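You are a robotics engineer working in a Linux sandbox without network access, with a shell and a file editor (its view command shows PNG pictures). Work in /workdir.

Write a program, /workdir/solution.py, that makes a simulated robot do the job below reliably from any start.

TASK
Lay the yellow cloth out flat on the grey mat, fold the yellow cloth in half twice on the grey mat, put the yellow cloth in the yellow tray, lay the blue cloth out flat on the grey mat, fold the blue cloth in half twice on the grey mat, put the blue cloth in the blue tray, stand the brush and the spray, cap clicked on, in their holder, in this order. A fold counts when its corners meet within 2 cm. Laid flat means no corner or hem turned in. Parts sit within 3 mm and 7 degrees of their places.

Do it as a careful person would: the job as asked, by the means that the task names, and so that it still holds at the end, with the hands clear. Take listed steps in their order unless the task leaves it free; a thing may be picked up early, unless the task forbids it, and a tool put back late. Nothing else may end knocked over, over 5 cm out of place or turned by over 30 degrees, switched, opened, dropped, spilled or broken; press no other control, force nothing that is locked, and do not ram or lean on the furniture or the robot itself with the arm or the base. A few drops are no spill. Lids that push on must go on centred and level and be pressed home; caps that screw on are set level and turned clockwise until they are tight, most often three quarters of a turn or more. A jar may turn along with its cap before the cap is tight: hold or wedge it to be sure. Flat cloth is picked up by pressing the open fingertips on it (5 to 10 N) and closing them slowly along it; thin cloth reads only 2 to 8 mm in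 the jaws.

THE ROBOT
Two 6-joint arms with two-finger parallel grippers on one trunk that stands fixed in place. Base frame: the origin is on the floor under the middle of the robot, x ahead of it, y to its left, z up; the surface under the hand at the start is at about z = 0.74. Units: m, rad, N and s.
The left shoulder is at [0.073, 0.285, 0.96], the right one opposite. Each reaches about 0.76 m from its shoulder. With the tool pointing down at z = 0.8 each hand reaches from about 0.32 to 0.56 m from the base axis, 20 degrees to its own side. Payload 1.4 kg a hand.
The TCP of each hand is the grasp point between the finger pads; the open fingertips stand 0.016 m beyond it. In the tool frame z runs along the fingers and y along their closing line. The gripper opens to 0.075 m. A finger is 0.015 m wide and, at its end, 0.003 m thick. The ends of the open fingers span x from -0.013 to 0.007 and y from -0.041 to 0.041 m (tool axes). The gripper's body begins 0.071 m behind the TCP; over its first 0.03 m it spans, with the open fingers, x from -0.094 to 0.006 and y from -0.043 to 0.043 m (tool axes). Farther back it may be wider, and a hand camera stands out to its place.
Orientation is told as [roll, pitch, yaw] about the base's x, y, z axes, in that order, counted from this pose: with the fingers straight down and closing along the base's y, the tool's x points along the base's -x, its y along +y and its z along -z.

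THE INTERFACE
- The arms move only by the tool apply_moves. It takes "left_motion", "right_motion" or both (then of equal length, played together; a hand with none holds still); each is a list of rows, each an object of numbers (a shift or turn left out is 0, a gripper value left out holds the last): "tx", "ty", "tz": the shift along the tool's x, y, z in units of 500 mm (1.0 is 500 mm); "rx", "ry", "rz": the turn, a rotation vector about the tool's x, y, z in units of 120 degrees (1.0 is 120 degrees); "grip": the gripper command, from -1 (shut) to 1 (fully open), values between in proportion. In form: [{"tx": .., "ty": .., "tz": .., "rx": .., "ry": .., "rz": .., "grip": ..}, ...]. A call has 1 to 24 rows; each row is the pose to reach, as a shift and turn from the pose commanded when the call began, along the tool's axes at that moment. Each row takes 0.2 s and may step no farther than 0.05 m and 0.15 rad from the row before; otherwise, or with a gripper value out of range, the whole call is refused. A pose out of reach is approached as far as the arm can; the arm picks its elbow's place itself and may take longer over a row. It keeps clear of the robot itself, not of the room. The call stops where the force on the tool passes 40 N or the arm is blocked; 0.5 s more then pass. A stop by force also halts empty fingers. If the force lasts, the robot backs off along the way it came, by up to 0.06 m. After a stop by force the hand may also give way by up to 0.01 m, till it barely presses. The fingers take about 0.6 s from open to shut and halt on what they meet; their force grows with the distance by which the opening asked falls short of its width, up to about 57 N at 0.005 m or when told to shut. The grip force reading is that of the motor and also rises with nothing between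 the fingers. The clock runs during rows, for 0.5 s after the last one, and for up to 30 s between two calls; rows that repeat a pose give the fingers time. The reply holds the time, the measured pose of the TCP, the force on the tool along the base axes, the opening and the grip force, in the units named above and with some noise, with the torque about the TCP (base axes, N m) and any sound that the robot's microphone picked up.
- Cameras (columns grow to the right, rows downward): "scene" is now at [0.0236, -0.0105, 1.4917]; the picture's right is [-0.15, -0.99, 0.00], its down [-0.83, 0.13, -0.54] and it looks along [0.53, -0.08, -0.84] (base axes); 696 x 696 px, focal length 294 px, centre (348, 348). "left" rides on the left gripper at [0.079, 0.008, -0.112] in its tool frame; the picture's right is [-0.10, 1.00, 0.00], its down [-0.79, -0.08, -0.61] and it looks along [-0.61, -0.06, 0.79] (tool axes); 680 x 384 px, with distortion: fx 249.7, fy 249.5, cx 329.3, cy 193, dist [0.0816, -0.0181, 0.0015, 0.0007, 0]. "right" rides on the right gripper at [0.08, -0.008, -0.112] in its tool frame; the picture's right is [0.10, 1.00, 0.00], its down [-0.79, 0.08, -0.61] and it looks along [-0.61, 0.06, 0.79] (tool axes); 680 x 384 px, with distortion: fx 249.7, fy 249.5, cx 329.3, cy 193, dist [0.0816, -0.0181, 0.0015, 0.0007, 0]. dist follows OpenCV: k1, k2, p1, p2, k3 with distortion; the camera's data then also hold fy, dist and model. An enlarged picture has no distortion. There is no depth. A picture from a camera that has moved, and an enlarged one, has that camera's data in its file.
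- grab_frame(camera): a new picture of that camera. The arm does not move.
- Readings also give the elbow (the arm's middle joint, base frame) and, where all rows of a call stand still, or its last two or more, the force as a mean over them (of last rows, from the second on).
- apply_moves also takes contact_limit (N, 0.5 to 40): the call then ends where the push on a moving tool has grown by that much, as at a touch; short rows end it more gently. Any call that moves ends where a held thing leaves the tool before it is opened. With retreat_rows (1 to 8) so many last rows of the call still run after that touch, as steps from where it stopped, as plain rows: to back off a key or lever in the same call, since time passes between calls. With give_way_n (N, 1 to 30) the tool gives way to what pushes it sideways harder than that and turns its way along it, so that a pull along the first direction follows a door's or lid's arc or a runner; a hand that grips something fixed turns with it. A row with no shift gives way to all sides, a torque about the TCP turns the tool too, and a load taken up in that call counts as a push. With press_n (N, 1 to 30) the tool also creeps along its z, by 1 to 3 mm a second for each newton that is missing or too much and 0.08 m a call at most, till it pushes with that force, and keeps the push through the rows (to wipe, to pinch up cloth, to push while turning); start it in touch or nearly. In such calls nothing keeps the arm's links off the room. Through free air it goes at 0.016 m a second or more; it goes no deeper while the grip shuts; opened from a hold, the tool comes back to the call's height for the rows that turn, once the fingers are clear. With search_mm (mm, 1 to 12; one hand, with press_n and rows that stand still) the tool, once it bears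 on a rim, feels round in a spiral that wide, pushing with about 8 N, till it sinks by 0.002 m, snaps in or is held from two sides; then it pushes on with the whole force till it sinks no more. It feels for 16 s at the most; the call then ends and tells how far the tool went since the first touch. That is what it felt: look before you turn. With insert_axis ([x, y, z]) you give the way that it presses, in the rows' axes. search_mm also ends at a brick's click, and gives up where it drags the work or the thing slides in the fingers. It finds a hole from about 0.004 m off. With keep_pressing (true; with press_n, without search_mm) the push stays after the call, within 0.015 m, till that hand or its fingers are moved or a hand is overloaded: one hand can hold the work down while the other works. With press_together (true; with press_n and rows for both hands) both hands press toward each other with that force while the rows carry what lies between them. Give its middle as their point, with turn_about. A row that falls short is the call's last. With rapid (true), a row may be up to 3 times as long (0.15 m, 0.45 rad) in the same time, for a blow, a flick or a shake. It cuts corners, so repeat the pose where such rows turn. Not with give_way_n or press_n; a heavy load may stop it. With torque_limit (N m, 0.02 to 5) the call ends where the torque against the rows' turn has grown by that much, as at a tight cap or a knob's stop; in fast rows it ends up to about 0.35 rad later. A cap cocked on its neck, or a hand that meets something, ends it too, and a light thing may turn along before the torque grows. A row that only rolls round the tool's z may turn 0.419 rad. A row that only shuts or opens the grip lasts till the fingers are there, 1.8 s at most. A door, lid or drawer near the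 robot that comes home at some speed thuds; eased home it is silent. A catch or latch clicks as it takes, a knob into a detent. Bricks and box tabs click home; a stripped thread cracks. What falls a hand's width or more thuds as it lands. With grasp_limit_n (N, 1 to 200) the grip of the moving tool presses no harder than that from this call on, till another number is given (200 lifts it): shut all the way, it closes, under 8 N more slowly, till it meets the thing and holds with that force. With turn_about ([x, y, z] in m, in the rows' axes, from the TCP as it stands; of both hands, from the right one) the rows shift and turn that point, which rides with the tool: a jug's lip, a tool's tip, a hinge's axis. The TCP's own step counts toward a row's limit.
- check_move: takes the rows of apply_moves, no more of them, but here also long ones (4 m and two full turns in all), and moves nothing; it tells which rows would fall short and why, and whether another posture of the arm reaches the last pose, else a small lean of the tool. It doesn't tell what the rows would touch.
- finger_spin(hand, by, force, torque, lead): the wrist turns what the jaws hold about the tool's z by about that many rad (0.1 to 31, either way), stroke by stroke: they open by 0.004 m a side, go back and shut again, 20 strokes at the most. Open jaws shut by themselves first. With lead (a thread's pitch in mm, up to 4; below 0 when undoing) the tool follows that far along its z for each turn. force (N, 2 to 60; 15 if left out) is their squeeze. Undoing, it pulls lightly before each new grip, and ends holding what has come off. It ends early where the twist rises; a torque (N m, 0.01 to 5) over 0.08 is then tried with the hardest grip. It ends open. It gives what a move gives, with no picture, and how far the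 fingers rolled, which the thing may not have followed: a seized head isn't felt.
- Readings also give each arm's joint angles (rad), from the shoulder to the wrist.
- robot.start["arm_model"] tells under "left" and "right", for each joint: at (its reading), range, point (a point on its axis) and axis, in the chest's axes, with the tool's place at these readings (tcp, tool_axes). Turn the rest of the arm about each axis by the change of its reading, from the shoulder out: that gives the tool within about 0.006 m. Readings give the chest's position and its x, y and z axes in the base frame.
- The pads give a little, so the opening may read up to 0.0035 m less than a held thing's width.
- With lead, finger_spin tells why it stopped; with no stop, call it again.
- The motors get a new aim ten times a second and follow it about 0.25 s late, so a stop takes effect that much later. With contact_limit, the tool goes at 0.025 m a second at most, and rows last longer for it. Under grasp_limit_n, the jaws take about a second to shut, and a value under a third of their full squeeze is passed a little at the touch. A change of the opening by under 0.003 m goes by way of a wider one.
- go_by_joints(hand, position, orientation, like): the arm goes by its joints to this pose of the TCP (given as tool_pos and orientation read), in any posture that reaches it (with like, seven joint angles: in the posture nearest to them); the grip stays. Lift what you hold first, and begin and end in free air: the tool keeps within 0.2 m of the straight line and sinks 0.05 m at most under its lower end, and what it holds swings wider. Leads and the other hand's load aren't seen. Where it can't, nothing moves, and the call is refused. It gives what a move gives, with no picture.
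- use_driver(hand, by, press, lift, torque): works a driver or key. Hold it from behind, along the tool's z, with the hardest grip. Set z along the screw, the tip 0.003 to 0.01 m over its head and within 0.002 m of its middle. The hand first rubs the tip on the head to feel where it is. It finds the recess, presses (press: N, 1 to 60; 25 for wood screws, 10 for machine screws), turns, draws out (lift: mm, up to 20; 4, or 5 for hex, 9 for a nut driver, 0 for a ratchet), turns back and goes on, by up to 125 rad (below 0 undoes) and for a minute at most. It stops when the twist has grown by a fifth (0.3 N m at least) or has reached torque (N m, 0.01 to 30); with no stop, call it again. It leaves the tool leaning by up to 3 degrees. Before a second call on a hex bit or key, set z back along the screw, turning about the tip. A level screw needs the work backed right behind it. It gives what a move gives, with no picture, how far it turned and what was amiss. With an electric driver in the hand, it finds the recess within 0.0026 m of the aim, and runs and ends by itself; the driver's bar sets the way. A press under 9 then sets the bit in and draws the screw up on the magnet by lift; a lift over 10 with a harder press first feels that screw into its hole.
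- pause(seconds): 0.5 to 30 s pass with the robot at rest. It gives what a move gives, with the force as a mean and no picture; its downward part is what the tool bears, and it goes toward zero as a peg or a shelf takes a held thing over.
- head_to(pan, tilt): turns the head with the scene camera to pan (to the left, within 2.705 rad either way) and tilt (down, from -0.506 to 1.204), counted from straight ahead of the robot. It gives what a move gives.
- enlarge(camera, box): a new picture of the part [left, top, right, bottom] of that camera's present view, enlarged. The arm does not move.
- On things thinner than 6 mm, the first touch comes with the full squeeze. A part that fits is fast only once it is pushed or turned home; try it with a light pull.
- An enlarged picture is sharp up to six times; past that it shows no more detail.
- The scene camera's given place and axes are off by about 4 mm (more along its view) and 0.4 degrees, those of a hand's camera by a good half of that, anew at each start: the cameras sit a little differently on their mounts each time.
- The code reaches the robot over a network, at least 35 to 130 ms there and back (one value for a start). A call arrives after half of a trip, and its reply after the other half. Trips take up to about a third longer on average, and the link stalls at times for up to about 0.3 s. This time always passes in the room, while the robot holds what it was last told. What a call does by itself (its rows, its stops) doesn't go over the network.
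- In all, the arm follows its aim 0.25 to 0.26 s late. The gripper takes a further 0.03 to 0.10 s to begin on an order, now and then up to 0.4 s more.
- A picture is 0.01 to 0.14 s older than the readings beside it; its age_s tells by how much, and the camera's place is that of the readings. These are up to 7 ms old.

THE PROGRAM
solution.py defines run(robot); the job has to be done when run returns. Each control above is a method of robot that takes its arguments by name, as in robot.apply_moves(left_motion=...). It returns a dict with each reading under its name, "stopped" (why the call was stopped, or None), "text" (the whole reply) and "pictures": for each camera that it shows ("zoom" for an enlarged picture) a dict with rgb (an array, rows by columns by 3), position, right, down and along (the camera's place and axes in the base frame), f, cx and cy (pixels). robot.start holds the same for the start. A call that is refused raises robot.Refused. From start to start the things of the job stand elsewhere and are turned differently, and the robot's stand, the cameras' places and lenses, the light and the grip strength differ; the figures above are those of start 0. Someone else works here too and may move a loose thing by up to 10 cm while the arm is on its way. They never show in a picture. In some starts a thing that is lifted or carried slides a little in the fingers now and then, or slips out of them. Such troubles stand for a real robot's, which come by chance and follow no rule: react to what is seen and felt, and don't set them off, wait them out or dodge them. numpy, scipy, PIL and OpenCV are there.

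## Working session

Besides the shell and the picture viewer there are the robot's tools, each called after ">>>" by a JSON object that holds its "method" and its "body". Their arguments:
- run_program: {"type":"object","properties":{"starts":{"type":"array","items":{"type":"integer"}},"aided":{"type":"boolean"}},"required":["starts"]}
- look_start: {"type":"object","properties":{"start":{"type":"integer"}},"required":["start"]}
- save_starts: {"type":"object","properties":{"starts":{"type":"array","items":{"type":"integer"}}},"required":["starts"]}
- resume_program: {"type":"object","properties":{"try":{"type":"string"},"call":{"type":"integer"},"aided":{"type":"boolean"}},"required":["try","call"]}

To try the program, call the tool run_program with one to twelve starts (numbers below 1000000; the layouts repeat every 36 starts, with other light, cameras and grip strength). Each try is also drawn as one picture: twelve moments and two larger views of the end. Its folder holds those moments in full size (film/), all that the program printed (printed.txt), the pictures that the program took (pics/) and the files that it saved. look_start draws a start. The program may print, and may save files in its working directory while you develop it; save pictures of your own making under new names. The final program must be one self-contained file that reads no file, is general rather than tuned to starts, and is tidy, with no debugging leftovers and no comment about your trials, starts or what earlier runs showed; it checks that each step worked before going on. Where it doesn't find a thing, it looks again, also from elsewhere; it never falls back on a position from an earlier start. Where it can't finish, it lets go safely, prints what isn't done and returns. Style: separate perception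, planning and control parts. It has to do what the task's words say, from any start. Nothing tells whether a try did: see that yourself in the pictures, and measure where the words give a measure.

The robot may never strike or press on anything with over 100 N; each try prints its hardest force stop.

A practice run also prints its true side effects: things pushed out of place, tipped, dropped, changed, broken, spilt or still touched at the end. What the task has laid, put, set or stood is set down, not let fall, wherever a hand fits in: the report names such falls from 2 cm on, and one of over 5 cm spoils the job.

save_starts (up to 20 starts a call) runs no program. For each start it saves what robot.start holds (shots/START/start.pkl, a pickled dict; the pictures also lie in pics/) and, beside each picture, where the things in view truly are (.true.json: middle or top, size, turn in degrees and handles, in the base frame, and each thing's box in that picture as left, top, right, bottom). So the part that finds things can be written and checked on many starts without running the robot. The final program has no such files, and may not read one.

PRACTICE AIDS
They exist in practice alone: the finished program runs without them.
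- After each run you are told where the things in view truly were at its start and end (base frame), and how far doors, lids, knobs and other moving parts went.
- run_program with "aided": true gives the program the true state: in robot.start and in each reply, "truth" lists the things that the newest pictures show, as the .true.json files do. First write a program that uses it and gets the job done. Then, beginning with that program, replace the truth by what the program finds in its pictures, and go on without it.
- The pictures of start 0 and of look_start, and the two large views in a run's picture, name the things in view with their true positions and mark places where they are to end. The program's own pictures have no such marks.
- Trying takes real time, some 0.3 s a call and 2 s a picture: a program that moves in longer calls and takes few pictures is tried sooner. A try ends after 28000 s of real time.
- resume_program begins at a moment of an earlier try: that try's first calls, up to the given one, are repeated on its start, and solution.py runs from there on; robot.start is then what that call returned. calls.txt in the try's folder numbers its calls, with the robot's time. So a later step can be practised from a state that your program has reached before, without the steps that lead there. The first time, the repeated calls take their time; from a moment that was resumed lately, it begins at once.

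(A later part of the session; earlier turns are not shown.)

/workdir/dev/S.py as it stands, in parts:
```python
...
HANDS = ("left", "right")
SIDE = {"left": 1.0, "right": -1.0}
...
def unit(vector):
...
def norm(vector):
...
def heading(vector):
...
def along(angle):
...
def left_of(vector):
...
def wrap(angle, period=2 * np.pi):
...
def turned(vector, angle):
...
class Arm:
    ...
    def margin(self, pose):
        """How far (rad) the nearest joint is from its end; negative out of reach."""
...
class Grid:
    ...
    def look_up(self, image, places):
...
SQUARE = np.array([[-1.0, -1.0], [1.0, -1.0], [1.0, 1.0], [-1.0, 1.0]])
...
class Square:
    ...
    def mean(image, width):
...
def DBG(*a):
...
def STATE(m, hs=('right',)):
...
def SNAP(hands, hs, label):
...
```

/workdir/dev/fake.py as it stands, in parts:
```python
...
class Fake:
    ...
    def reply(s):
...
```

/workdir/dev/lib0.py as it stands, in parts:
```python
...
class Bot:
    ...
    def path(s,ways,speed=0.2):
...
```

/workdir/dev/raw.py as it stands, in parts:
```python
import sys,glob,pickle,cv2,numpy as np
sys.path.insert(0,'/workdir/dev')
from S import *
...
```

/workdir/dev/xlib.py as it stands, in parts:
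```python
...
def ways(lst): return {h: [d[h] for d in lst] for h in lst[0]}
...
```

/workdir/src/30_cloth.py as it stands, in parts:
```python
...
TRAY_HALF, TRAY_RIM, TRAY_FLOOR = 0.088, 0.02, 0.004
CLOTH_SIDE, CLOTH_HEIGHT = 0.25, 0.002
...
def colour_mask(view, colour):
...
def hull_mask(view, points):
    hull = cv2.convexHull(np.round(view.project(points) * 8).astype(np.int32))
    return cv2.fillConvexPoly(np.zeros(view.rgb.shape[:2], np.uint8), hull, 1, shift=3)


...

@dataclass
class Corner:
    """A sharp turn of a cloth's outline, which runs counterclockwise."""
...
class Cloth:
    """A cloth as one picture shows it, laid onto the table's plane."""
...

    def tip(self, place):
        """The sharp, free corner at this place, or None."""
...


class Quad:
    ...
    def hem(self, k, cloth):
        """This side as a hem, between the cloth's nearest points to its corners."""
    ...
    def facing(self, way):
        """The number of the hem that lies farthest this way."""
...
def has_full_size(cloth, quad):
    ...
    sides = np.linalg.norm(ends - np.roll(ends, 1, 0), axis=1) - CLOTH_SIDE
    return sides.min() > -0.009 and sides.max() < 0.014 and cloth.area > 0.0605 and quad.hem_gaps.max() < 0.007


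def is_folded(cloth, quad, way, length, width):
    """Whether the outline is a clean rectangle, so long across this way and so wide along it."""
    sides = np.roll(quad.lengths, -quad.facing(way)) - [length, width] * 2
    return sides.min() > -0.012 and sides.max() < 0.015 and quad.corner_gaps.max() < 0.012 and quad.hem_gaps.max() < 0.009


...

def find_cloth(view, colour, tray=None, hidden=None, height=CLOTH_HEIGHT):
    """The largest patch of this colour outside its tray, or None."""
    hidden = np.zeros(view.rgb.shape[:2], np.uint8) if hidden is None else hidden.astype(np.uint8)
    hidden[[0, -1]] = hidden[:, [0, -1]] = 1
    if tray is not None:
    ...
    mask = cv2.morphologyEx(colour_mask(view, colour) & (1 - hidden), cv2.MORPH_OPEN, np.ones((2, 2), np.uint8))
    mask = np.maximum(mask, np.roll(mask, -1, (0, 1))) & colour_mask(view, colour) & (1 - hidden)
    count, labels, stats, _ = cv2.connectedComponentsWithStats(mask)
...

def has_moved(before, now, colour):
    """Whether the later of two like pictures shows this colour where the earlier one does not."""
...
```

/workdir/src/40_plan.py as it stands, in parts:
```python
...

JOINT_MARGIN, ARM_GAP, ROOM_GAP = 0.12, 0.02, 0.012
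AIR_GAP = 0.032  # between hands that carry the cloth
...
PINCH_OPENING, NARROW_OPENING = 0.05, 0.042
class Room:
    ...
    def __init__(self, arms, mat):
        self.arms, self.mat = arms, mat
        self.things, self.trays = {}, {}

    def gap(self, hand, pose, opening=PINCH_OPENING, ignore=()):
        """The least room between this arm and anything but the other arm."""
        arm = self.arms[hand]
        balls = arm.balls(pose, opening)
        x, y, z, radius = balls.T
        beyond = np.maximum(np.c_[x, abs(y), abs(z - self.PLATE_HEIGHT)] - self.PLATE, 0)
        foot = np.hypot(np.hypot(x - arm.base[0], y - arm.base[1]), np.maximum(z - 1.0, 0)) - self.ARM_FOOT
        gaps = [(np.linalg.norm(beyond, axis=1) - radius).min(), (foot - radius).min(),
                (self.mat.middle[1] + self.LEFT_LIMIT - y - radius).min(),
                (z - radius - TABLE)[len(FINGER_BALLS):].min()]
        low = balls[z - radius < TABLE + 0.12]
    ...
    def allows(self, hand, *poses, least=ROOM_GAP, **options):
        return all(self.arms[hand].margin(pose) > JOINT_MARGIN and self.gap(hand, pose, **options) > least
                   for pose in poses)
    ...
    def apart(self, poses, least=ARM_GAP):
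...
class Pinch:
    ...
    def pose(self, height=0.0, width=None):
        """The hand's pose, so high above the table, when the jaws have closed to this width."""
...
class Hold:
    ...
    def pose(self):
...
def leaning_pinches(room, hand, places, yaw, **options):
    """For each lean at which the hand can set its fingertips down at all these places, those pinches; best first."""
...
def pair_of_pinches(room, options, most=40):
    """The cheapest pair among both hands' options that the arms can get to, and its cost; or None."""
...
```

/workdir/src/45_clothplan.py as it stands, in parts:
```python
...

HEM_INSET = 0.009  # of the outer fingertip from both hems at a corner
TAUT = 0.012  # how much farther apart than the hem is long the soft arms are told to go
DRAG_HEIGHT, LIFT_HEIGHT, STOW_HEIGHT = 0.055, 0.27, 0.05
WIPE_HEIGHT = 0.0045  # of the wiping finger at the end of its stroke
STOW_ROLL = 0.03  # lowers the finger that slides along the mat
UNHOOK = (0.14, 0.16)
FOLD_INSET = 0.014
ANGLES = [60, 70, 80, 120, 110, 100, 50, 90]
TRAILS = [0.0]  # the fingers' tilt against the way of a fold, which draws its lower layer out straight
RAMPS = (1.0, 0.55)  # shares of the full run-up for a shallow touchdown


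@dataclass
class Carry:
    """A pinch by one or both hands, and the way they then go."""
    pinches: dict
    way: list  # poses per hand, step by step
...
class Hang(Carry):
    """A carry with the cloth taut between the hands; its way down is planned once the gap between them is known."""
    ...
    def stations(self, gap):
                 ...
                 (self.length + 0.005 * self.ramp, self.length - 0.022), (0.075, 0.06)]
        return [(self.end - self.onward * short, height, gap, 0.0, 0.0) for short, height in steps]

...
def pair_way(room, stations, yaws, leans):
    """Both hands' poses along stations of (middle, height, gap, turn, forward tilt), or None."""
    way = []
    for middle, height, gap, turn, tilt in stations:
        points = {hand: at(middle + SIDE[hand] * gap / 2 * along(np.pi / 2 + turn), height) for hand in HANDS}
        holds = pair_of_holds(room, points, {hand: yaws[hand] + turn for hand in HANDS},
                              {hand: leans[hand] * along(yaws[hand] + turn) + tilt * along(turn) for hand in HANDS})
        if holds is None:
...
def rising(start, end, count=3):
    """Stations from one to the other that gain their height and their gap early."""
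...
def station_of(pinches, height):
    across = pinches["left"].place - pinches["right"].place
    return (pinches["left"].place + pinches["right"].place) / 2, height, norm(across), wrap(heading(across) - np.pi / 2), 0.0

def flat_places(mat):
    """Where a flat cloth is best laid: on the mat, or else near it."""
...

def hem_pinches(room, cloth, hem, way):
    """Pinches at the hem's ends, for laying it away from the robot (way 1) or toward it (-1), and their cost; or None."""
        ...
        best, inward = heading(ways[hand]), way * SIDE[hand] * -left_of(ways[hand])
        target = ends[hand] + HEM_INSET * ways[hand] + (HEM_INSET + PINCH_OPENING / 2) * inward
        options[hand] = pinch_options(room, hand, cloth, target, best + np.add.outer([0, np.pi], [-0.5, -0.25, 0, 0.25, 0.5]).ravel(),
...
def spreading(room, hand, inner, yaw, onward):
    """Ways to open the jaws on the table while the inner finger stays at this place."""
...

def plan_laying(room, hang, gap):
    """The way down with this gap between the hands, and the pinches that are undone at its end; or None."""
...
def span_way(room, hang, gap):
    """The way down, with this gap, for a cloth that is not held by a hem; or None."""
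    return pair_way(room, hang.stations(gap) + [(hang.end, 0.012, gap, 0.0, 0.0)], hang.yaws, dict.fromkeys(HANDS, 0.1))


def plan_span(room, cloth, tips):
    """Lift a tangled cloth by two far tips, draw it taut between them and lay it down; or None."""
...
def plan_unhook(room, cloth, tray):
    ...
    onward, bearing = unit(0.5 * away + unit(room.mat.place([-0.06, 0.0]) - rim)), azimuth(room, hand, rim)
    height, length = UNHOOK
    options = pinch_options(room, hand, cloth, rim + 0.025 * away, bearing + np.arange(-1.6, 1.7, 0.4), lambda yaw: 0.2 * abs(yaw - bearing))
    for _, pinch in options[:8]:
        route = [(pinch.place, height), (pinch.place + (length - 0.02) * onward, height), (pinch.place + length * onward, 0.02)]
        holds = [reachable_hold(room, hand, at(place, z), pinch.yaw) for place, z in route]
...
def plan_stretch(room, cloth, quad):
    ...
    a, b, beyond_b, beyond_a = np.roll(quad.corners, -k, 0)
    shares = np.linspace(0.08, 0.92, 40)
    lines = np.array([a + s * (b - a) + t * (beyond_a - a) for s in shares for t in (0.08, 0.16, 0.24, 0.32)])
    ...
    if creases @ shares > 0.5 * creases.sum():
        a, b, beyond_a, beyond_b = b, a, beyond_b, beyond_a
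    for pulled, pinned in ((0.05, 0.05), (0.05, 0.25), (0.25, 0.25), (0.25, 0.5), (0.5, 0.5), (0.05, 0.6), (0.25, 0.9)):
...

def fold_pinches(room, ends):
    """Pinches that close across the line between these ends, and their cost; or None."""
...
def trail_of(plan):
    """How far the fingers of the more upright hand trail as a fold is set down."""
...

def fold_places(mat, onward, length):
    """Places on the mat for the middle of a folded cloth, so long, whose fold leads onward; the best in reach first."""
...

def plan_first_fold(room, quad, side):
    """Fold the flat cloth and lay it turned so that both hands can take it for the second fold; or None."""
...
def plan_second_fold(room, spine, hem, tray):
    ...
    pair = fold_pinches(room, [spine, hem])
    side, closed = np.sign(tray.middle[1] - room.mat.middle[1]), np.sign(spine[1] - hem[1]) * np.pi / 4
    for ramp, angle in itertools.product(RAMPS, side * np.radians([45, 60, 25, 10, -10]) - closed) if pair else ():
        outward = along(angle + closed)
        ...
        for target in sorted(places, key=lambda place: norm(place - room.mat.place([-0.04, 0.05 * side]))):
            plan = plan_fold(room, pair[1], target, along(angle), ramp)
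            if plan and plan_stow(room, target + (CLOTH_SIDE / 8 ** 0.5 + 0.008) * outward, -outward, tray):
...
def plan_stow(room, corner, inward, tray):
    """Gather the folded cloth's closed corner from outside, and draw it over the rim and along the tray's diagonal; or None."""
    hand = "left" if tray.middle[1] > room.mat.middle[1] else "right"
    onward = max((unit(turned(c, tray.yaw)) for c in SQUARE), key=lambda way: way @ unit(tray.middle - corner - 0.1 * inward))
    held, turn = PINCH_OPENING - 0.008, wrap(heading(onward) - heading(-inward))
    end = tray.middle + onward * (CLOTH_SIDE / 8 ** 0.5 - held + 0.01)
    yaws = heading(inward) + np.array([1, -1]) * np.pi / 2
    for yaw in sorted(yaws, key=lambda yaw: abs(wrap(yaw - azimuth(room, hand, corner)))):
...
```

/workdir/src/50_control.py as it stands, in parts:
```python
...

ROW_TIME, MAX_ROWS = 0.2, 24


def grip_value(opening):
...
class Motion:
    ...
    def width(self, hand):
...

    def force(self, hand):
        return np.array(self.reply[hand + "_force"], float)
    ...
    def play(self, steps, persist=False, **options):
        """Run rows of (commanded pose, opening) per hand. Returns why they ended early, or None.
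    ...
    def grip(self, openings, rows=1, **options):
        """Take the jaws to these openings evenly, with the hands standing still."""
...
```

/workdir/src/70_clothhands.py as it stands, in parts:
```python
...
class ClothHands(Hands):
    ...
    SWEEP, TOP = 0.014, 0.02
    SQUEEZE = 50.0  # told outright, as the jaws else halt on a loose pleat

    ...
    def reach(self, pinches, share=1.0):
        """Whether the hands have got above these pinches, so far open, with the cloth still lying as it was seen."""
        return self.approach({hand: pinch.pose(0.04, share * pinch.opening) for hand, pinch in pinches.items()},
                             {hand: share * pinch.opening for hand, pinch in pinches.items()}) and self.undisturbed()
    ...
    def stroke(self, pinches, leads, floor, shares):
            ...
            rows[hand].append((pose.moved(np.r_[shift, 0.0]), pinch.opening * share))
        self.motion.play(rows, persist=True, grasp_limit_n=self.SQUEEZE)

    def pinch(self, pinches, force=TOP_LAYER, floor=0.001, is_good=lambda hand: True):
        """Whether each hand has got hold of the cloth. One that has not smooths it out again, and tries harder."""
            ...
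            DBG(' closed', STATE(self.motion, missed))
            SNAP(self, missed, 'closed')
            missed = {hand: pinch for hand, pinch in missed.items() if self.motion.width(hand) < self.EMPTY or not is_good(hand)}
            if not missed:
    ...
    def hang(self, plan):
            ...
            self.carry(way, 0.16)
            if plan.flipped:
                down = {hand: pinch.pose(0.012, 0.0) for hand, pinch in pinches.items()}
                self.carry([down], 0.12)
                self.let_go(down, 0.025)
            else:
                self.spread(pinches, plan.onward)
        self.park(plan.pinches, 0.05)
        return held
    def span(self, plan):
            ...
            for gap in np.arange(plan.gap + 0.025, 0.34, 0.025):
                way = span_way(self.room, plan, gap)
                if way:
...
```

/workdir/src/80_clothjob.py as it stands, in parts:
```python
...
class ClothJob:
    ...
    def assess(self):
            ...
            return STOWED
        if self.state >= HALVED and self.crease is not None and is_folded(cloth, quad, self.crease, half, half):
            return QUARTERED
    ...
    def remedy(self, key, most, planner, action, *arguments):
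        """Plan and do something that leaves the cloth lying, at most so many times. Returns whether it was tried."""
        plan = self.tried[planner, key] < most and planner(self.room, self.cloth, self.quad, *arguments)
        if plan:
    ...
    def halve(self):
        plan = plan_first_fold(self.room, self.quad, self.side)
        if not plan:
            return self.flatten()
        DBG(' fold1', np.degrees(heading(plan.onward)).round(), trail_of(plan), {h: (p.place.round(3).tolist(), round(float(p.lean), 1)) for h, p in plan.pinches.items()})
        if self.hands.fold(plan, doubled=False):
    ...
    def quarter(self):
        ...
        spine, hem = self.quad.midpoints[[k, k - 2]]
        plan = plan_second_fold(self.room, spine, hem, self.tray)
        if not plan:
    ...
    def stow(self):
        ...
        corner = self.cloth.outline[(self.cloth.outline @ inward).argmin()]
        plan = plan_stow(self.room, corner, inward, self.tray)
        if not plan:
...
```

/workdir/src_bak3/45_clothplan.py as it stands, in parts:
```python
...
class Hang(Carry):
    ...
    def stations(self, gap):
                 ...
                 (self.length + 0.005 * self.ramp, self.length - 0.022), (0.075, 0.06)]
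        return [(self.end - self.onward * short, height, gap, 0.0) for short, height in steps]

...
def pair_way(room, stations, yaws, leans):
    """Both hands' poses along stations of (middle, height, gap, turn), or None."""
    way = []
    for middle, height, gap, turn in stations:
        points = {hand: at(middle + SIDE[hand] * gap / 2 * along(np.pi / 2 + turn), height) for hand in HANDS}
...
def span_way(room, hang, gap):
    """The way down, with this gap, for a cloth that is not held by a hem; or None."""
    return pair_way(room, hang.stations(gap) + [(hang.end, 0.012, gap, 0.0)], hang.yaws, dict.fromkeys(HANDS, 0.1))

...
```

View /tmp/a.png

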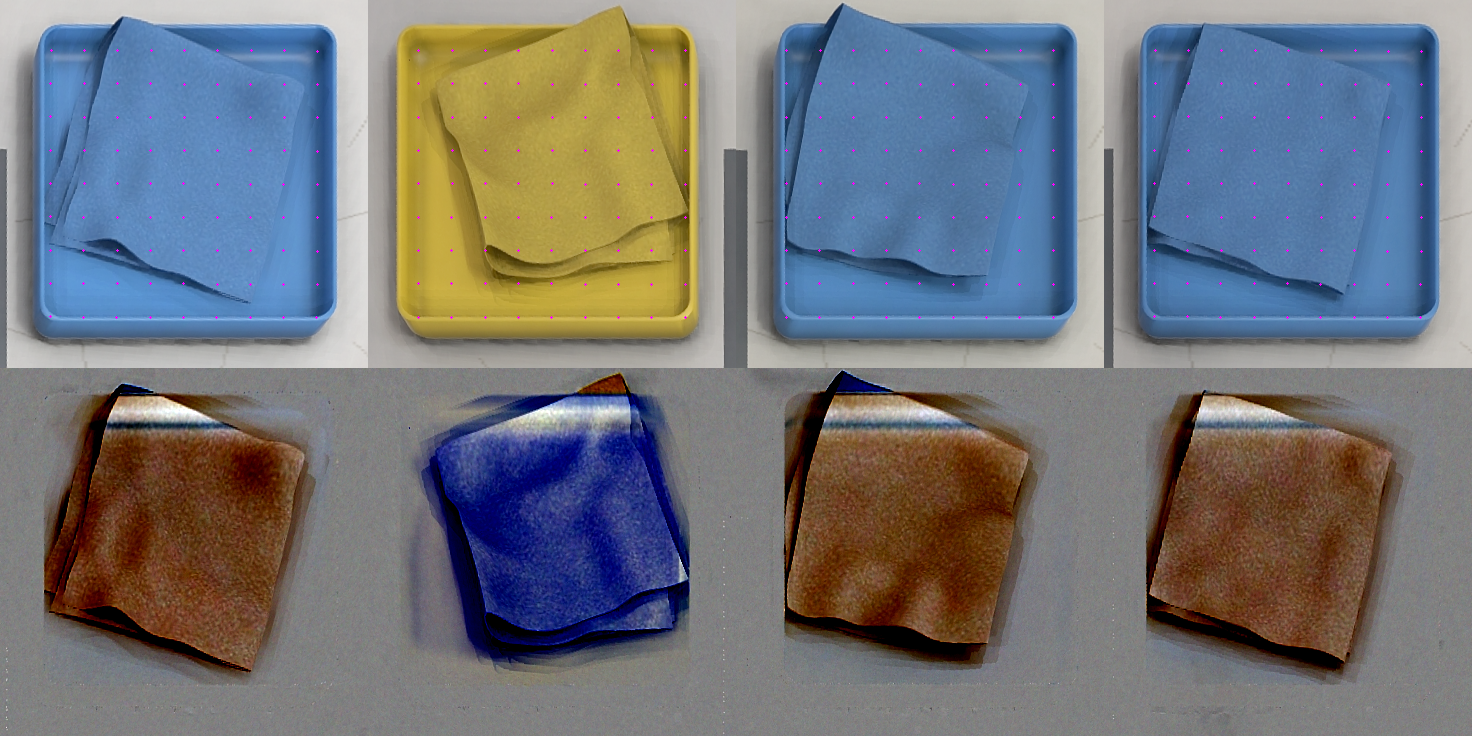

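```bash
cd /workdir; rm -rf src_bak5; cp -r src src_bak5; cat > /tmp/ed.py <<'E'
import re
def sub(f,a,b,n=1):
    s=open('/workdir/src/'+f).read(); assert s.count(a)>=1,(f,a); assert n==0 or s.count(a)==n,(f,a,s.count(a)); open('/workdir/src/'+f,'w').write(s.replace(a,b))
def between(f,a,b,new):
    s=open('/workdir/src/'+f).read(); i=s.index(a); j=s.index(b,i) if b else len(s); open('/workdir/src/'+f,'w').write(s[:i]+new+s[j:])
E
cp /tmp/ed.py dev/ed.py; cat > /tmp/e.py <<'E'
import sys; sys.path.insert(0,'/workdir/dev')
from ed import *
# room
sub('40_plan.py',"JOINT_MARGIN, ARM_GAP, ROOM_GAP = 0.12, 0.02, 0.012","JOINT_MARGINS = (0.12, 0.04)  # the usual one, and the least\nARM_GAP, ROOM_GAP = 0.02, 0.012")
sub('40_plan.py',"""        self.things, self.trays = {}, {}
""","""        self.things, self.trays = {}, {}
        self.joint_margin = JOINT_MARGINS[0]

    def plan(self, planner, *arguments):
        \"\"\"What a planner finds in this room, if need be with the joints close to their ends.\"\"\"
        for self.joint_margin in JOINT_MARGINS:
            plan = planner(self, *arguments)
            if plan:
                break
        self.joint_margin = JOINT_MARGINS[0]
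        return plan
""")
sub('40_plan.py',"margin(pose) > JOINT_MARGIN and","margin(pose) > self.joint_margin and")
# perception
sub('30_cloth.py',"""    def tip(self, place):""","""    def pleat_share(self, start, end):
        \"\"\"How far along this side of the cloth, as a share, its shading is the roughest.\"\"\"
        shares, inward = np.linspace(0.08, 0.92, 40), left_of(unit(end - start))
        inward = inward * np.sign(inward @ (self.middle - start))
        places = start + shares[:, None, None] * (end - start) + np.array([0.02, 0.04, 0.06, 0.08])[:, None] * inward
        weights = self.grid.look_up(self.creases, places).mean(1) ** 2 + 1e-9
        return float(weights @ shares / weights.sum())

    def halfway(self, start, end):
        \"\"\"The middle of a side, counting the length that a ripple takes up.\"\"\"
        hidden = max(0.0, CLOTH_SIDE + 0.004 - norm(end - start))
        return (start + end) / 2 + unit(end - start) * hidden / 2 * np.clip((self.pleat_share(start, end) - 0.5) / 0.15, -1, 1)

    def tip(self, place):""")
sub('30_cloth.py',"sides.min() > -0.009 and sides.max() < 0.014 and cloth.area > 0.0605 and quad.hem_gaps.max() < 0.007","sides.min() > -0.011 and sides.max() < 0.014 and cloth.area > 0.0605 and quad.hem_gaps.max() < 0.009")
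sub('30_cloth.py',"def is_folded(cloth, quad, way","def is_folded(quad, way")
sub('30_cloth.py',"sides.max() < 0.015 and quad.corner_gaps.max() < 0.012","sides.max() < 0.019 and quad.corner_gaps.max() < 0.013")
between('30_cloth.py',"    mask = np.maximum(mask, np.roll","def has_moved",'''    return largest_patch(view, np.maximum(mask, np.roll(mask, -1, (0, 1))) & colour_mask(view, colour) & (1 - hidden), hidden, CLOTH_HEIGHT)


def find_stowed_cloth(empty, view, colour):
    """The cloth in its tray, by how two like pictures of the tray differ; or None."""
    before, now = (np.log(cv2.GaussianBlur(picture.rgb, (0, 0), 2.0) + 8.0) for picture in (empty, view))
    change = now - before
    change -= np.median(change[colour_mask(view, colour) == 0], axis=0)
    mask = ((np.linalg.norm(change, axis=-1) > 0.075) & (colour_mask(view, colour) > 0)).astype(np.uint8)
    for operation in (cv2.MORPH_CLOSE, cv2.MORPH_OPEN):
        mask = cv2.morphologyEx(mask, operation, np.ones((11, 11), np.uint8))
    return largest_patch(view, mask, np.zeros_like(mask), 2 * TRAY_FLOOR)


def largest_patch(view, mask, hidden, height):
    count, labels, stats, _ = cv2.connectedComponentsWithStats(mask)
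    if count < 2 or stats[1:, cv2.CC_STAT_AREA].max() < 600:
        return None
    return Cloth(view, (labels == 1 + stats[1:, cv2.CC_STAT_AREA].argmax()).astype(np.uint8), hidden, height)


''')
sub('30_cloth.py',"def find_cloth(view, colour, tray=None, hidden=None, height=CLOTH_HEIGHT):","def find_cloth(view, colour, tray=None):")
sub('30_cloth.py',"np.zeros(view.rgb.shape[:2], np.uint8) if hidden is None else hidden.astype(np.uint8)","np.zeros(view.rgb.shape[:2], np.uint8)")
# planning
between('45_clothplan.py',"HEM_INSET = 0.009","@dataclass\nclass Carry",'''HEM_INSET = 0.009  # of the outer fingertip from both hems at a corner
DEEP_INSET = 0.024  # the same where a lower layer is to be left lying
TAUT = 0.012  # how much farther apart than the hem is long the soft arms are told to go
DRAG_HEIGHT, LIFT_HEIGHT, UNHOOK_HEIGHT, STOW_HEIGHT = 0.055, 0.27, 0.14, 0.05
UNHOOK_LENGTH = 0.16
WIPE_HEIGHT = 0.0045  # of the wiping finger at the end of its stroke
STOW_ROLL = 0.03  # lowers the finger that slides along the mat
STOW_BEND = 0.27  # of the way into the tray from its diagonal, by which the trailing cloth lags
FOLD_INSET, DOUBLE_INSET = 0.014, 0.022  # of a fold's pinch from an edge, and from two loose hems
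FOLD_BIAS = 0.005  # by which the first fold's lower half is made longer, so that the second fold's pinch takes it
FOLD_ANGLES = np.radians([60, 70, 80, 120, 110, 100, 50, 90])  # at which the first fold is laid down, the best first
DOUBLE_OPENING = 0.042
RAMPS = (1.0, 0.55)  # shares of the full run-up for a shallow touchdown


''')
sub('45_clothplan.py',"def hem_pinches(room, cloth, hem, way):","def hem_pinches(room, cloth, hem, way, inset):")
sub('45_clothplan.py',"target = ends[hand] + HEM_INSET * ways[hand] + (HEM_INSET + PINCH_OPENING / 2) * inward","target = ends[hand] + inset * ways[hand] + (inset + PINCH_OPENING / 2) * inward")
between('45_clothplan.py',"def plan_laying(","def plan_span(",'''def plain_way_down(room, hang, gap):
    """The way down, with this gap, to where the jaws just open; or None."""
    return pair_way(room, hang.stations(gap) + [(hang.end, 0.012, gap, 0.0, 0.0)], hang.yaws, dict.fromkeys(HANDS, 0.1))


def plan_laying(room, hang, gap):
    """The way down with this gap between the hands, and the pinches (if any) that are undone at its end; or None."""
    if hang.flipped:
        way = plain_way_down(room, hang, gap)
        return way and (way, {})
    spreads = [spreading(room, hand, hang.end + [0, SIDE[hand] * gap / 2], hang.yaws[hand], hang.onward) for hand in HANDS]
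    spread = next((dict(zip(HANDS, pair)) for pair in itertools.product(*spreads)
                   if room.apart({hand: pinch.pose(0, 0) for hand, pinch in zip(HANDS, pair)})), None)
    way = spread and pair_way(room, hang.stations(gap), hang.yaws, {hand: spread[hand].lean for hand in HANDS})
    return way and (way, spread)


def plan_hang(room, cloth, hem, flipped=False):
    """Lift the cloth by the ends of this hem and lay it down on the mat. Returns the cost and the plan, or None."""
    plans, inset = [], HEM_INSET if cloth.area > 0.6 * CLOTH_SIDE ** 2 else DEEP_INSET
    length, gap = CLOTH_SIDE - inset - PINCH_OPENING, min(CLOTH_SIDE, hem.length + 0.04) - 2 * inset
    for way in (1.0, -1.0):
        pair = hem_pinches(room, cloth, hem, -way if flipped else way, inset)
        for ramp, (rank, target) in itertools.product(RAMPS, enumerate(flat_places(room.mat))) if pair else ():
            cost, pinches, yaws = pair
            onward, start = np.array([way, 0.0]), station_of(pinches, 0.04)
            hang = Hang(pinches, [], onward, yaws, target + onward * (length - CLOTH_SIDE / 2), length, gap, ramp, flipped)
            laying = plan_laying(room, hang, gap)
            hang.way = laying and pair_way(room, rising(start, hang.stations(gap + TAUT)[0]), yaws,
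                                           {hand: laying[1][hand].lean if laying[1] else 0.1 for hand in HANDS})
            if hang.way:
                plans.append((cost + 0.1 * rank + 2 * (1 - ramp) + 0.3 * abs(start[3]), hang))
                break
    return min(plans, key=lambda plan: plan[0], default=None)


''')
sub('45_clothplan.py',"span_way(","plain_way_down(")
sub('70_clothhands.py',"span_way(","plain_way_down(",2)
sub('45_clothplan.py',"    height, length = UNHOOK\n","")
sub('45_clothplan.py',"route = [(pinch.place, height), (pinch.place + (length - 0.02) * onward, height), (pinch.place + length * onward, 0.02)]",
 "end = pinch.place + UNHOOK_LENGTH * onward\n        route = [(pinch.place, UNHOOK_HEIGHT), (end - 0.02 * onward, UNHOOK_HEIGHT), (end, 0.02)]")
between('45_clothplan.py',"    shares = np.linspace(0.08, 0.92, 40)","        a, b, beyond_a, beyond_b = b, a","    if cloth.pleat_share(a, b) > 0.5:\n")
between('45_clothplan.py',"def fold_pinches(","def fold_places(",'''def fold_pinches(room, ends, doubled):
    """Pinches that close across the line between these ends, the second being the open one if doubled; or None."""
    line, opening = unit(ends[0] - ends[1]), DOUBLE_OPENING if doubled else NARROW_OPENING
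    places = sorted([ends[0] - FOLD_INSET * line, ends[1] + (DOUBLE_INSET if doubled else FOLD_INSET) * line],
                    key=lambda place: -place[1])
    options = {hand: sorted(((2 * (pinch.lean - 0.15) ** 2, pinch) for pinch, in
                             leaning_pinches(room, hand, [place], heading(other - place), opening=opening)),
                            key=lambda option: option[0])
               for hand, place, other in zip(HANDS, places, places[::-1])}
    pair = pair_of_pinches(room, options)
    return pair and pair[1]


def plan_fold(room, pinches, target, onward, ramp):
    """Lift a cloth double by pinches on its middle line and lay it down with its middle at target; or None."""
    start, pleat = station_of(pinches, 0.03), pinches["left"].opening / 2
    gap, turn = start[2] + 0.003, start[3] + wrap(heading(onward) - start[3], np.pi)
    length = CLOTH_SIDE / 2 - pleat
    end = target + onward * (length - CLOTH_SIDE / 4)
    steps = [(length + 0.11 * ramp, length + 0.02), (length + 0.015 + 0.05 * ramp, length + 0.003), (length + 0.02, length - 0.015),
             (length / 2 + 0.03, length / 2), (0.055, 0.03), (0.016, 0.026), (0.0, 0.009),
             (-0.004, 0.013), (-pleat - 0.008, 0.014)]  # the open jaws topple the pleat, clear of the upper layer
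    stations = [(end - onward * short, height, gap, turn) for short, height in steps]
    yaws, leans = ({hand: value(pinch) for hand, pinch in pinches.items()}
                   for value in (lambda pinch: pinch.yaw - start[3], lambda pinch: pinch.lean))
    way = (pair_way(room, stations[:1], yaws, leans) and pair_way(room, stations[-1:], yaws, leans)
           and pair_way(room, rising((start[0], length + 0.025, gap, start[3]), stations[0], 2) + stations[1:], yaws, leans))
    return way and Carry(pinches, [{hand: pinch.pose(0.03) for hand, pinch in pinches.items()}] + way, onward)


''')
between('45_clothplan.py',"def plan_first_fold(","    side, closed =",'''def plan_first_fold(room, cloth, quad, side):
    """Fold the flat cloth and lay it turned so that both hands can take it for the second fold; or None."""
    far_left, near_left, near_right, far_right = np.roll(quad.corners, -quad.facing(np.array([0.0, 1.0])), 0)
    ends = np.array([cloth.halfway(near_left, far_left), cloth.halfway(near_right, far_right)])
    ahead = left_of(unit(ends[1] - ends[0]))
    pairs = {lower: fold_pinches(room, ends - lower * FOLD_BIAS * ahead, False) for lower in (1, -1)}
    for way, ramp, angle in itertools.product((side, -side), RAMPS, FOLD_ANGLES):
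        onward, places = along(way * angle), []
        pinches = pairs[1 if onward @ ahead > 0 else -1]
        for place in fold_places(room.mat, onward, CLOTH_SIDE) if pinches else ():
            places += [place] * all(norm(place - other) > 0.017 for other in places)
        for target in places[:5]:
            plan = plan_fold(room, pinches, target, onward, ramp)
            second = target + np.outer([1, -1], onward) * CLOTH_SIDE / 4
            if plan and all(fold_pinches(room, second + [shift, 0], True) for shift in (0.008, -0.008)):
                return plan
    return None


def plan_second_fold(room, spine, hem, tray):
    """Fold the once-folded cloth across, and lay it so that it can be drawn to the tray by its closed corner; or None."""
    pinches = fold_pinches(room, [spine, hem], True)
''')
sub('45_clothplan.py',"- closed) if pair else ():","- closed) if pinches else ():")
sub('45_clothplan.py',"plan = plan_fold(room, pair[1], target, along(angle), ramp)","plan = plan_fold(room, pinches, target, along(angle), ramp)")
sub('45_clothplan.py',"""    onward = max((unit(turned(c, tray.yaw)) for c in SQUARE), key=lambda way: way @ unit(tray.middle - corner - 0.1 * inward))
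    held, turn = PINCH_OPENING - 0.008, wrap(heading(onward) - heading(-inward))
    end = tray.middle + onward * (CLOTH_SIDE / 8 ** 0.5 - held + 0.01)
""","""    diagonal = max((unit(turned(c, tray.yaw)) for c in SQUARE), key=lambda way: way @ unit(tray.middle - corner - 0.1 * inward))
    onward = turned(diagonal, STOW_BEND * np.sign(wrap(heading(diagonal) - heading(tray.middle - corner))))
    held, turn = PINCH_OPENING - 0.008, wrap(heading(onward) - heading(-inward))
    end = tray.middle + diagonal * (CLOTH_SIDE / 8 ** 0.5 - held + 0.008)
""")
# stations without tilt
sub('45_clothplan.py',"height, gap, 0.0, 0.0) for short, height in steps]","height, gap, 0.0) for short, height in steps]")
sub('45_clothplan.py',"(middle, height, gap, turn, forward tilt)","(middle, height, gap, turn)")
sub('45_clothplan.py',"for middle, height, gap, turn, tilt in stations","for middle, height, gap, turn in stations")
sub('45_clothplan.py'," + tilt * along(turn) for hand"," for hand")
sub('45_clothplan.py',"wrap(heading(across) - np.pi / 2), 0.0","wrap(heading(across) - np.pi / 2)")
sub('45_clothplan.py',"(hang.end, 0.012, gap, 0.0, 0.0)","(hang.end, 0.012, gap, 0.0)")
# hands
sub('70_clothhands.py',"self.motion.play(rows, persist=True, grasp_limit_n=self.SQUEEZE)","""self.motion.play(rows, persist=True, grasp_limit_n=FREE_GRIP)

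    def squeeze(self, hands):
        \"\"\"Tighten jaws that have halted on a loose pleat.\"\"\"
        loose = [hand for hand in hands if self.motion.squeeze(hand) < 0.7 * self.SQUEEZE and self.motion.width(hand) > self.EMPTY]
        if loose:
            self.motion.grip(dict.fromkeys(loose, 0.0), grasp_limit_n=self.SQUEEZE)
            DBG(' squeezed', STATE(self.motion, hands))""")
sub('70_clothhands.py',"    SQUEEZE = 50.0  # told outright, as the jaws else halt on a loose pleat","    SQUEEZE = 50.0")
sub('70_clothhands.py',"""            SNAP(self, missed, 'closed')
""","""            self.squeeze(missed)
            SNAP(self, missed, 'closed')
""")
sub('70_clothhands.py',"""            if plan.flipped:
                down = {hand: pinch.pose(0.012, 0.0) for hand, pinch in pinches.items()}
                self.carry([down], 0.12)
                self.let_go(down, 0.025)
            else:
                self.spread(pinches, plan.onward)
""","""            if pinches:
                self.spread(pinches, plan.onward)
            else:
                self.let_go(way[-1], 0.025)
""")
sub('50_control.py',"ROW_TIME, MAX_ROWS = 0.2, 24\n","ROW_TIME, MAX_ROWS = 0.2, 24\nFREE_GRIP = 200.0  # the grasp limit that is none\n")
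sub('50_control.py',"""    def force(self, hand):""","""    def squeeze(self, hand):
        return self.reply[hand + "_gripper_force"]

    def force(self, hand):""")
# job
sub('80_clothjob.py',"is_folded(cloth, quad,","is_folded(quad,",2)
sub('80_clothjob.py',"planner(self.room, self.cloth, self.quad, *arguments)","self.room.plan(planner, self.cloth, self.quad, *arguments)")
sub('80_clothjob.py',"plan = plan_first_fold(self.room, self.quad, self.side)","plan = self.room.plan(plan_first_fold, self.cloth, self.quad, self.side)")
sub('80_clothjob.py',"plan = plan_second_fold(self.room, spine, hem, self.tray)","plan = self.room.plan(plan_second_fold, spine, hem, self.tray)")
sub('80_clothjob.py',"plan = plan_stow(self.room, corner, inward, self.tray)","plan = self.room.plan(plan_stow, corner, inward, self.tray)")
sub('80_clothjob.py'," trail_of(plan),","")
E
python3 /tmp/e.py && grep -n "JOINT_MARGIN\|find_cloth\|grasp_limit" src/*.py | grep -v "^src/40"; cat src/35_items.py src/47_itemplan.py
```

```text
src/30_cloth.py:282:def find_cloth(view, colour, tray=None):
src/70_clothhands.py:43:        self.motion.play(rows, persist=True, grasp_limit_n=FREE_GRIP)
src/70_clothhands.py:49:            self.motion.grip(dict.fromkeys(loose, 0.0), grasp_limit_n=self.SQUEEZE)
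src/80_clothjob.py:48:        cloth = find_cloth(self.overview, self.colour, self.tray)
src/80_clothjob.py:50:            cloth = self.cameras.glance(lambda view: find_cloth(view, self.colour, self.tray))
src/80_clothjob.py:51:        self.cloth = cloth and (find_cloth(self.cameras.scene(cloth.outline[::10], 0.02, 0.02), self.colour, self.tray) or cloth)

# ----------------------------------------------------------------------------
# Perception: brush, spray, cap and holder
# ----------------------------------------------------------------------------

@dataclass(frozen=True)
class Kind:
    """A round thing, known by the cylinder of one colour that makes its foot."""
    name: str
    colour: str
    radius: float
    coloured: float  # how far up that cylinder goes
    height: float
    grip_height: float


BRUSH = Kind("brush", "brown", 0.011, 0.048, 0.094, 0.043)
SPRAY = Kind("spray", "teal", 0.016, 0.062, 0.095, 0.047)
CAP = Kind("cap", "black", 0.012, 0.029, 0.029, 0.023)
CAP_SEAT, NOZZLE_TOP = 0.066, 0.092
HOLDER_HALF, HOLDER_FLOOR, HOLDER_RIM = np.array([0.065, 0.027]), 0.003, 0.022
SOCKETS = {BRUSH: (0.025, 0.016), SPRAY: (-0.0235, 0.021)}  # place along the holder, outer radius


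@dataclass
class Body:
    kind: Kind
    foot: np.ndarray
    axis: np.ndarray

    @property
    def stands(self):
        return self.axis[2] > 0.9

    @property
    def middle(self):
        """Of its coloured cylinder."""
        return self.foot + self.axis * self.kind.coloured / 2

    def balls(self):
        radius = self.kind.radius + 0.003
        return np.array([[*(self.foot + z * self.axis), radius]
                         for z in np.linspace(radius / 2, self.kind.height - radius / 2, int(self.kind.height / 0.01))])

    def box(self, margin=0.003):
        return (self.balls()[:, None, :3] + (self.kind.radius + margin) * np.vstack([np.eye(3), -np.eye(3)])).reshape(-1, 3)


def item_mask(view, colour):
    """Where the picture has this colour, told by its ratio to the table's."""
    rgb = cv2.GaussianBlur(view.rgb, (0, 0), 0.7)
    plain = rgb[::3, ::3][saturation(rgb[::3, ::3]) < 0.25]
    table = np.median(plain[brightness(plain) >= 0.7 * np.percentile(brightness(plain), 97)], axis=0)
    hue, tint, light = np.moveaxis(cv2.cvtColor((rgb / table).astype(np.float32), cv2.COLOR_RGB2HSV), -1, 0)
    return {"brown": (abs(hue - 28) < 13) & (tint > 0.2) & (light > 0.18) & (light < 0.85),
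            "teal": (abs(hue - 174) < 18) & (tint > 0.16) & (light > 0.18),
            "red": (abs(wrap(hue - 2, 360)) < 13) & (tint > 0.35) & (light > 0.12),
            "black": (light < 0.46) & (tint * light < 0.05)}[colour].astype(np.uint8)


def picked(image, pixels, outside=0.0):
    return ndimage.map_coordinates(image, np.moveaxis(pixels, -1, 0)[::-1], order=1, cval=outside, output=float)


def silhouette(kind, feet, axis, eye, grow=0.0):
    """For each place of the foot, points on the coloured cylinder's outline as it is seen from eye."""
    sight = eye - feet - axis * kind.coloured / 2
    rise = (sight @ axis)[..., None]
    front = (sight - rise * axis) * np.sign(rise)
    front /= np.linalg.norm(front, axis=-1, keepdims=True)
    marks = [(angle, -grow) for angle in np.linspace(-1.3, 1.3, 9)]
    marks += [(side * np.pi / 2, share * kind.coloured) for side in (-1, 1) for share in np.linspace(0.1, 0.9, 6)]
    if kind.coloured == kind.height:
        marks += [(np.pi + angle, kind.coloured + grow) for angle in np.linspace(-1.3, 1.3, 9)]
    angles, heights = np.array(marks).T[..., None]
    radial = np.cos(angles) * front[..., None, :] + np.sin(angles) * np.cross(axis, front)[..., None, :]
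    return feet[..., None, :] + heights * axis + (kind.radius + grow) * radial


def likeness(view, mask, kind, feet, axis):
    """Near 1 where the mask fills the thing's outline and ends there."""
    inside, outside = (picked(mask, view.project(silhouette(kind, feet, axis, view.pose.p, grow))).mean(-1)
                       for grow in (-0.0025, 0.002))
    return inside - outside


def find_body(view, kind, hidden=None, level=0.0, lying=False, near=None, least=0.62):
    """The thing as it stands on this level, or as it lies there; or None."""
    mask = item_mask(view, kind.colour)
    mask = mask if hidden is None else mask * (hidden == 0)
    rows, columns = np.nonzero(mask[::3, ::3] * (view.rays(np.moveaxis(np.indices(mask.shape)[::-1, ::3, ::3], 0, -1))[..., 2] < -0.2))
    if len(rows) < 5:
        return None
    middles = view.on_level(3 * np.c_[columns, rows], level + (kind.radius if lying else kind.coloured / 2))
    middles = np.unique(np.round(middles / 0.002), axis=0)[:, :2] * 0.002
    if near is not None:
        middles = middles[np.linalg.norm(middles - near[0][:2], axis=1) < near[1]]
    middles = np.c_[middles, np.full(len(middles), TABLE + level + (kind.radius if lying else kind.coloured / 2))]
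    best = (least, None)
    for axis in [np.r_[along(angle), 0.0] for angle in np.radians(np.arange(0, 360, 10))] if lying else [UP]:
        feet = middles - axis * kind.coloured / 2
        scores = likeness(view, mask, kind, feet, axis)
        if len(scores) and scores.max() > best[0]:
            best = (scores.max(), Body(kind, feet[scores.argmax()], axis))
    return best[1] and refine_body(view, mask, best[1])


def fit_outline(view, mask, outline, reaches):
    """Change three numbers till outline(numbers, grow) runs along the edges that bound the mask.

    Returns the numbers, and which points of the outline have found such an edge.
    """
    light, x = np.log(cv2.GaussianBlur(view.rgb, (0, 0), 1.0).astype(np.float32) + 12), np.zeros(3)
    for reach in reaches:
        pixels = np.array([view.project(outline(x, grow)) for grow in np.linspace(-reach, reach, 31)])
        bounds = (picked(mask, pixels[0]) > 0.5) & (picked(mask, pixels[-1], 1.0) < 0.5)
        step = np.linalg.norm([np.gradient(picked(light[..., k], pixels), axis=0) for k in range(3)], axis=0)
        step *= ndimage.maximum_filter1d(abs(np.gradient(picked(mask, pixels), axis=0)), 11, axis=0) > 0
        weight = np.clip(step - 0.6 * step.max(0), 0, None)[..., None] + 1e-12
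        edges, across = (weight * pixels).sum(0) / weight.sum(0), pixels[-1] - pixels[0]
        across *= 2000 * reach / (across ** 2).sum(1, keepdims=True)

        def gaps(x):
            return np.r_[((view.project(outline(x, 0.0)) - edges) * across).sum(1) * bounds, x / 20]

        x = least_squares(gaps, x, loss="cauchy", f_scale=250 * reach).x
    return x, bounds & (abs(gaps(x)[:-3]) < 0.8)


def refine_body(view, mask, body):
    def shifted(x):
        return Body(body.kind, body.foot + [x[0] / 1000, x[1] / 1000, 0.0], rot([0, 0, x[2] / 30]) @ body.axis)

    def outline(x, grow):
        return silhouette(body.kind, shifted(x).foot, shifted(x).axis, view.pose.p, grow)

    return shifted(fit_outline(view, mask, outline, (0.004, 0.002))[0])


def holder_outline(holder, eye, grow=0.0):
    """Points on the plate's outline as it is seen from eye."""
    corners, points = holder.place(SQUARE * HOLDER_HALF), []
    for a, b in zip(corners, np.roll(corners, -1, 0)):
        edge = unit(b - a)
        height = 0.0 if left_of(edge) @ (eye[:2] - a) < 0 else HOLDER_FLOOR
        points += [at(a + way * edge - grow * left_of(edge), height) for way in np.linspace(0.007, norm(b - a) - 0.007, 20)]
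    return np.array(points)


def socket_place(holder, kind):
    return holder.place([SOCKETS[kind][0], 0.0])


def find_holder(view, guess=None):
    """The red plate, with its x toward the small socket; or None."""
    mask, reaches = item_mask(view, "red"), (0.005, 0.002)
    if guess is None:
        count, labels, stats, _ = cv2.connectedComponentsWithStats(mask)
        if count < 2:
            return None
        pixels = np.argwhere(labels == 1 + stats[1:, cv2.CC_STAT_AREA].argmax())[:, ::-1]
        places = view.on_level(pixels, HOLDER_FLOOR)[:, :2]
        middle = (np.percentile(places, 2, axis=0) + np.percentile(places, 98, axis=0)) / 2
        guess = Square(middle, wrap(heading(np.linalg.eigh(np.cov(places.T))[1][:, 1]), np.pi))
        reaches = (0.018, 0.01) + reaches

    def shifted(x):
        return Square(guess.middle + x[:2] / 1000, guess.yaw + x[2] / 60)

    x, found = fit_outline(view, mask, lambda x, grow: holder_outline(shifted(x), view.pose.p, grow), reaches)
    return shifted(x) if found.reshape(2, 2, -1).sum((0, 2)).min() >= 6 and found.sum() >= 20 else None


def stands_in(view, kind, place):
    """Whether the thing's colour shows upright over the rim of the socket at this place."""
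    mask, side = item_mask(view, kind.colour), left_of(unit(place - view.pose.p[:2]))
    inside, outside = (picked(mask, view.project([at(place + way * reach * side, z) for way in (-1, 1)
                                                  for z in np.linspace(0.022, 0.036, 5)])).mean()
                       for reach in (kind.radius - 0.007, kind.radius + 0.006))
    return inside - outside > 0.45


def cap_gap(view, spray):
    """How far the cap stands above its seat on the spray; None if it is not on it."""
    cap = find_body(view, CAP, level=spray.foot[2] - TABLE + CAP_SEAT, near=(spray.foot, 0.03), least=0.5)
    if cap is None:
        return None
    sight, shift = cap.middle - view.pose.p, cap.foot[:2] - spray.foot[:2]
    if abs(shift @ left_of(unit(sight[:2]))) > 0.005:
        return None
    return float(shift @ unit(sight[:2]) * -sight[2] / norm(sight[:2]))


def clutter_balls(view, mat, known):
    """Low balls for whatever dark thing lies on the table beyond the trays, besides the known ones."""
    mask = item_mask(view, "black")
    for body in known:
        mask &= 1 - hull_mask(view, body.box(0.006))
    grid = Grid(view.on_level(np.array(mask.shape[::-1]) / 2), 0.3, 0.008)
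    points = grid.points(0.01)[view.sample(cv2.erode(mask, np.ones((7, 7), np.uint8)), grid.points(0.01)) > 0]
    points = points[points[:, 1] < mat.middle[1] - 0.44]
    return np.c_[points, np.full(len(points), 0.008)]



# ----------------------------------------------------------------------------
# Planning: moving the brush, the spray and its cap
# ----------------------------------------------------------------------------

ITEM_HAND, ITEM_GAP, JAW_PLAY = "right", 0.004, 0.022


@dataclass
class Transfer:
    """How the hand takes a round thing and brings it upright over its place."""
    before: Pose
    grasp: Pose
    way: list
    after: np.ndarray  # the shift by which the hand leaves


def holder_balls(holder):
    return np.vstack([[[*at(socket_place(holder, kind) + radius * along(angle), HOLDER_RIM - 0.002), 0.001]
                       for angle in np.arange(0, 2 * np.pi, 0.5)] for kind, (_, radius) in SOCKETS.items()])


def in_hand(body, pose):
    """The thing in the tool's axes."""
    return Body(body.kind, pose.R.T @ (body.foot - pose.p), pose.R.T @ body.axis)


def carried(held, pose):
    return Body(held.kind, pose.p + pose.R @ held.foot, pose.R @ held.axis)


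def placing(held, foot, axes):
    """The pose, turned nearly like axes, at which the held thing stands upright with its foot there."""
    axes = rot(np.cross(axes @ held.axis, UP)) @ axes
    return Pose(foot - axes @ held.foot, axes)


def grasps(room, body):
    """Poses that take the thing across its axis, with their costs and the hand's lean once the thing stands."""
    middle = body.foot + body.kind.grip_height * body.axis
    if body.stands:
        bearing = azimuth(room, ITEM_HAND, middle)
        return [(0.1 * turn ** 2 + 2 * (lean - 0.3) ** 2, Pose(middle, tool_axes(bearing + turn, lean)), lean)
                for turn in np.arange(-1.8, 1.9, 0.3) for lean in np.arange(-0.6, 0.9, 0.1)]
    return [(abs(lean - 0.8), Pose(at(middle, 0.02), tool_axes(heading(way * body.axis), -way * lean)), way * (np.pi / 2 - lean))
            for way in (1, -1) for lean in np.arange(0.3, 1.2, 0.1)]


def tightness(room, kind, poses, ignore):
    """A cost for the hand's nearness to things and to its joints' ends at these poses; None if it cannot be there."""
    margin = min(room.arms[ITEM_HAND].margin(pose) for pose in poses)
    if margin < 0.08:
        return None
    gap = min(room.gap(ITEM_HAND, pose, 2 * kind.radius + JAW_PLAY, ignore) for pose in poses)
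    return None if gap < ITEM_GAP else 60 * max(0.0, 0.018 - gap) + 2 * max(0.0, 0.2 - margin)


def leaving(room, kind, pose, ignore):
    """The cheapest shift that takes the open fingers clear of the thing they are around, and its cost; or None."""
    options = []
    for share in (1.0, 0.5, 0.0):
        shift = unit(UP - share * (UP + pose.R[:, 2])) * (kind.height - kind.grip_height + 0.03)
        cost = tightness(room, kind, [pose, pose.moved(shift / 2), pose.moved(shift)], ignore)
        options += [] if cost is None else [(cost + 0.1 * (1 - share), shift)]
    return min(options, key=lambda option: option[0], default=None)


def carrying(room, held, grasp, above, ignore):
    """The lowest way from the grasp to the pose above the place that keeps hand and thing clear; or None."""
    others = np.vstack([balls for name, balls in room.things.items() if name != held.kind.name])
    for height in np.arange(0.035, 0.14, 0.02):
        rises = [max(0.0, TABLE + height - carried(held, pose).foot[2]) for pose in (grasp, above)]
        ends = [room.raised(ITEM_HAND, pose, rise * UP, least=ITEM_GAP, ignore=ignore) for pose, rise in zip((grasp, above), rises)]
        if not all(ends):
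            return None
        for bulge in (0.0, 0.04, 0.08):
            outward = np.r_[bulge * along(azimuth(room, ITEM_HAND, (grasp.p + above.p) / 2)), 0.0]
            way = [ends[0].towards(ends[1], share).moved(4 * share * (1 - share) * outward) for share in np.linspace(0, 1, 9)]
            if all(clearance(carried(held, pose).balls(), others) > 0.002 for pose in way[1:-1]) and \
                    room.allows(ITEM_HAND, *way[1:-1], least=0.008, opening=2 * held.kind.radius, ignore=ignore[:1]):
                return way[::2] + [above]
    return None


def plan_transfer(room, body, foot, entry, onto=()):
    """Take the thing and stand its foot at this point, coming straight down from entry above it; or None."""
    kind, ignore = body.kind, (body.kind.name, *onto)
    bearing, options = azimuth(room, ITEM_HAND, foot), []
    for cost, grasp, lean in grasps(room, body):
        before = leaving(room, kind, grasp, ignore[:1])
        options += [(cost + before[0], grasp, before[1], lean)] if before else []
    plans = []
    for cost, grasp, before, lean in sorted(options, key=lambda option: option[0]):
        if len(plans) >= 4:
            break
        held, ends = in_hand(body, grasp), []
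        for turn in np.arange(-1.8, 1.9, 0.3):
            end = placing(held, foot, tool_axes(bearing + turn, lean))
            after, above = leaving(room, kind, end, ignore), tightness(room, kind, [end.moved(entry * UP)], ignore)
            swing = norm(rot_vector(end.R @ grasp.R.T))
            ends += [(after[0] + above + 0.1 * turn ** 2 + 0.1 * swing, end, after[1])] if after and above is not None and swing < 2.8 else []
        for more, end, after in sorted(ends, key=lambda option: option[0])[:3]:
            way = carrying(room, held, grasp, end.moved(entry * UP), ignore)
            if way and all(room.way_in({ITEM_HAND: pose}) is not None for pose in (grasp.moved(before), end.moved(after))):
                plans.append((cost + more, Transfer(grasp.moved(before), grasp, way, after)))
                break
    return min(plans, key=lambda plan: plan[0])[1] if plans else None
```

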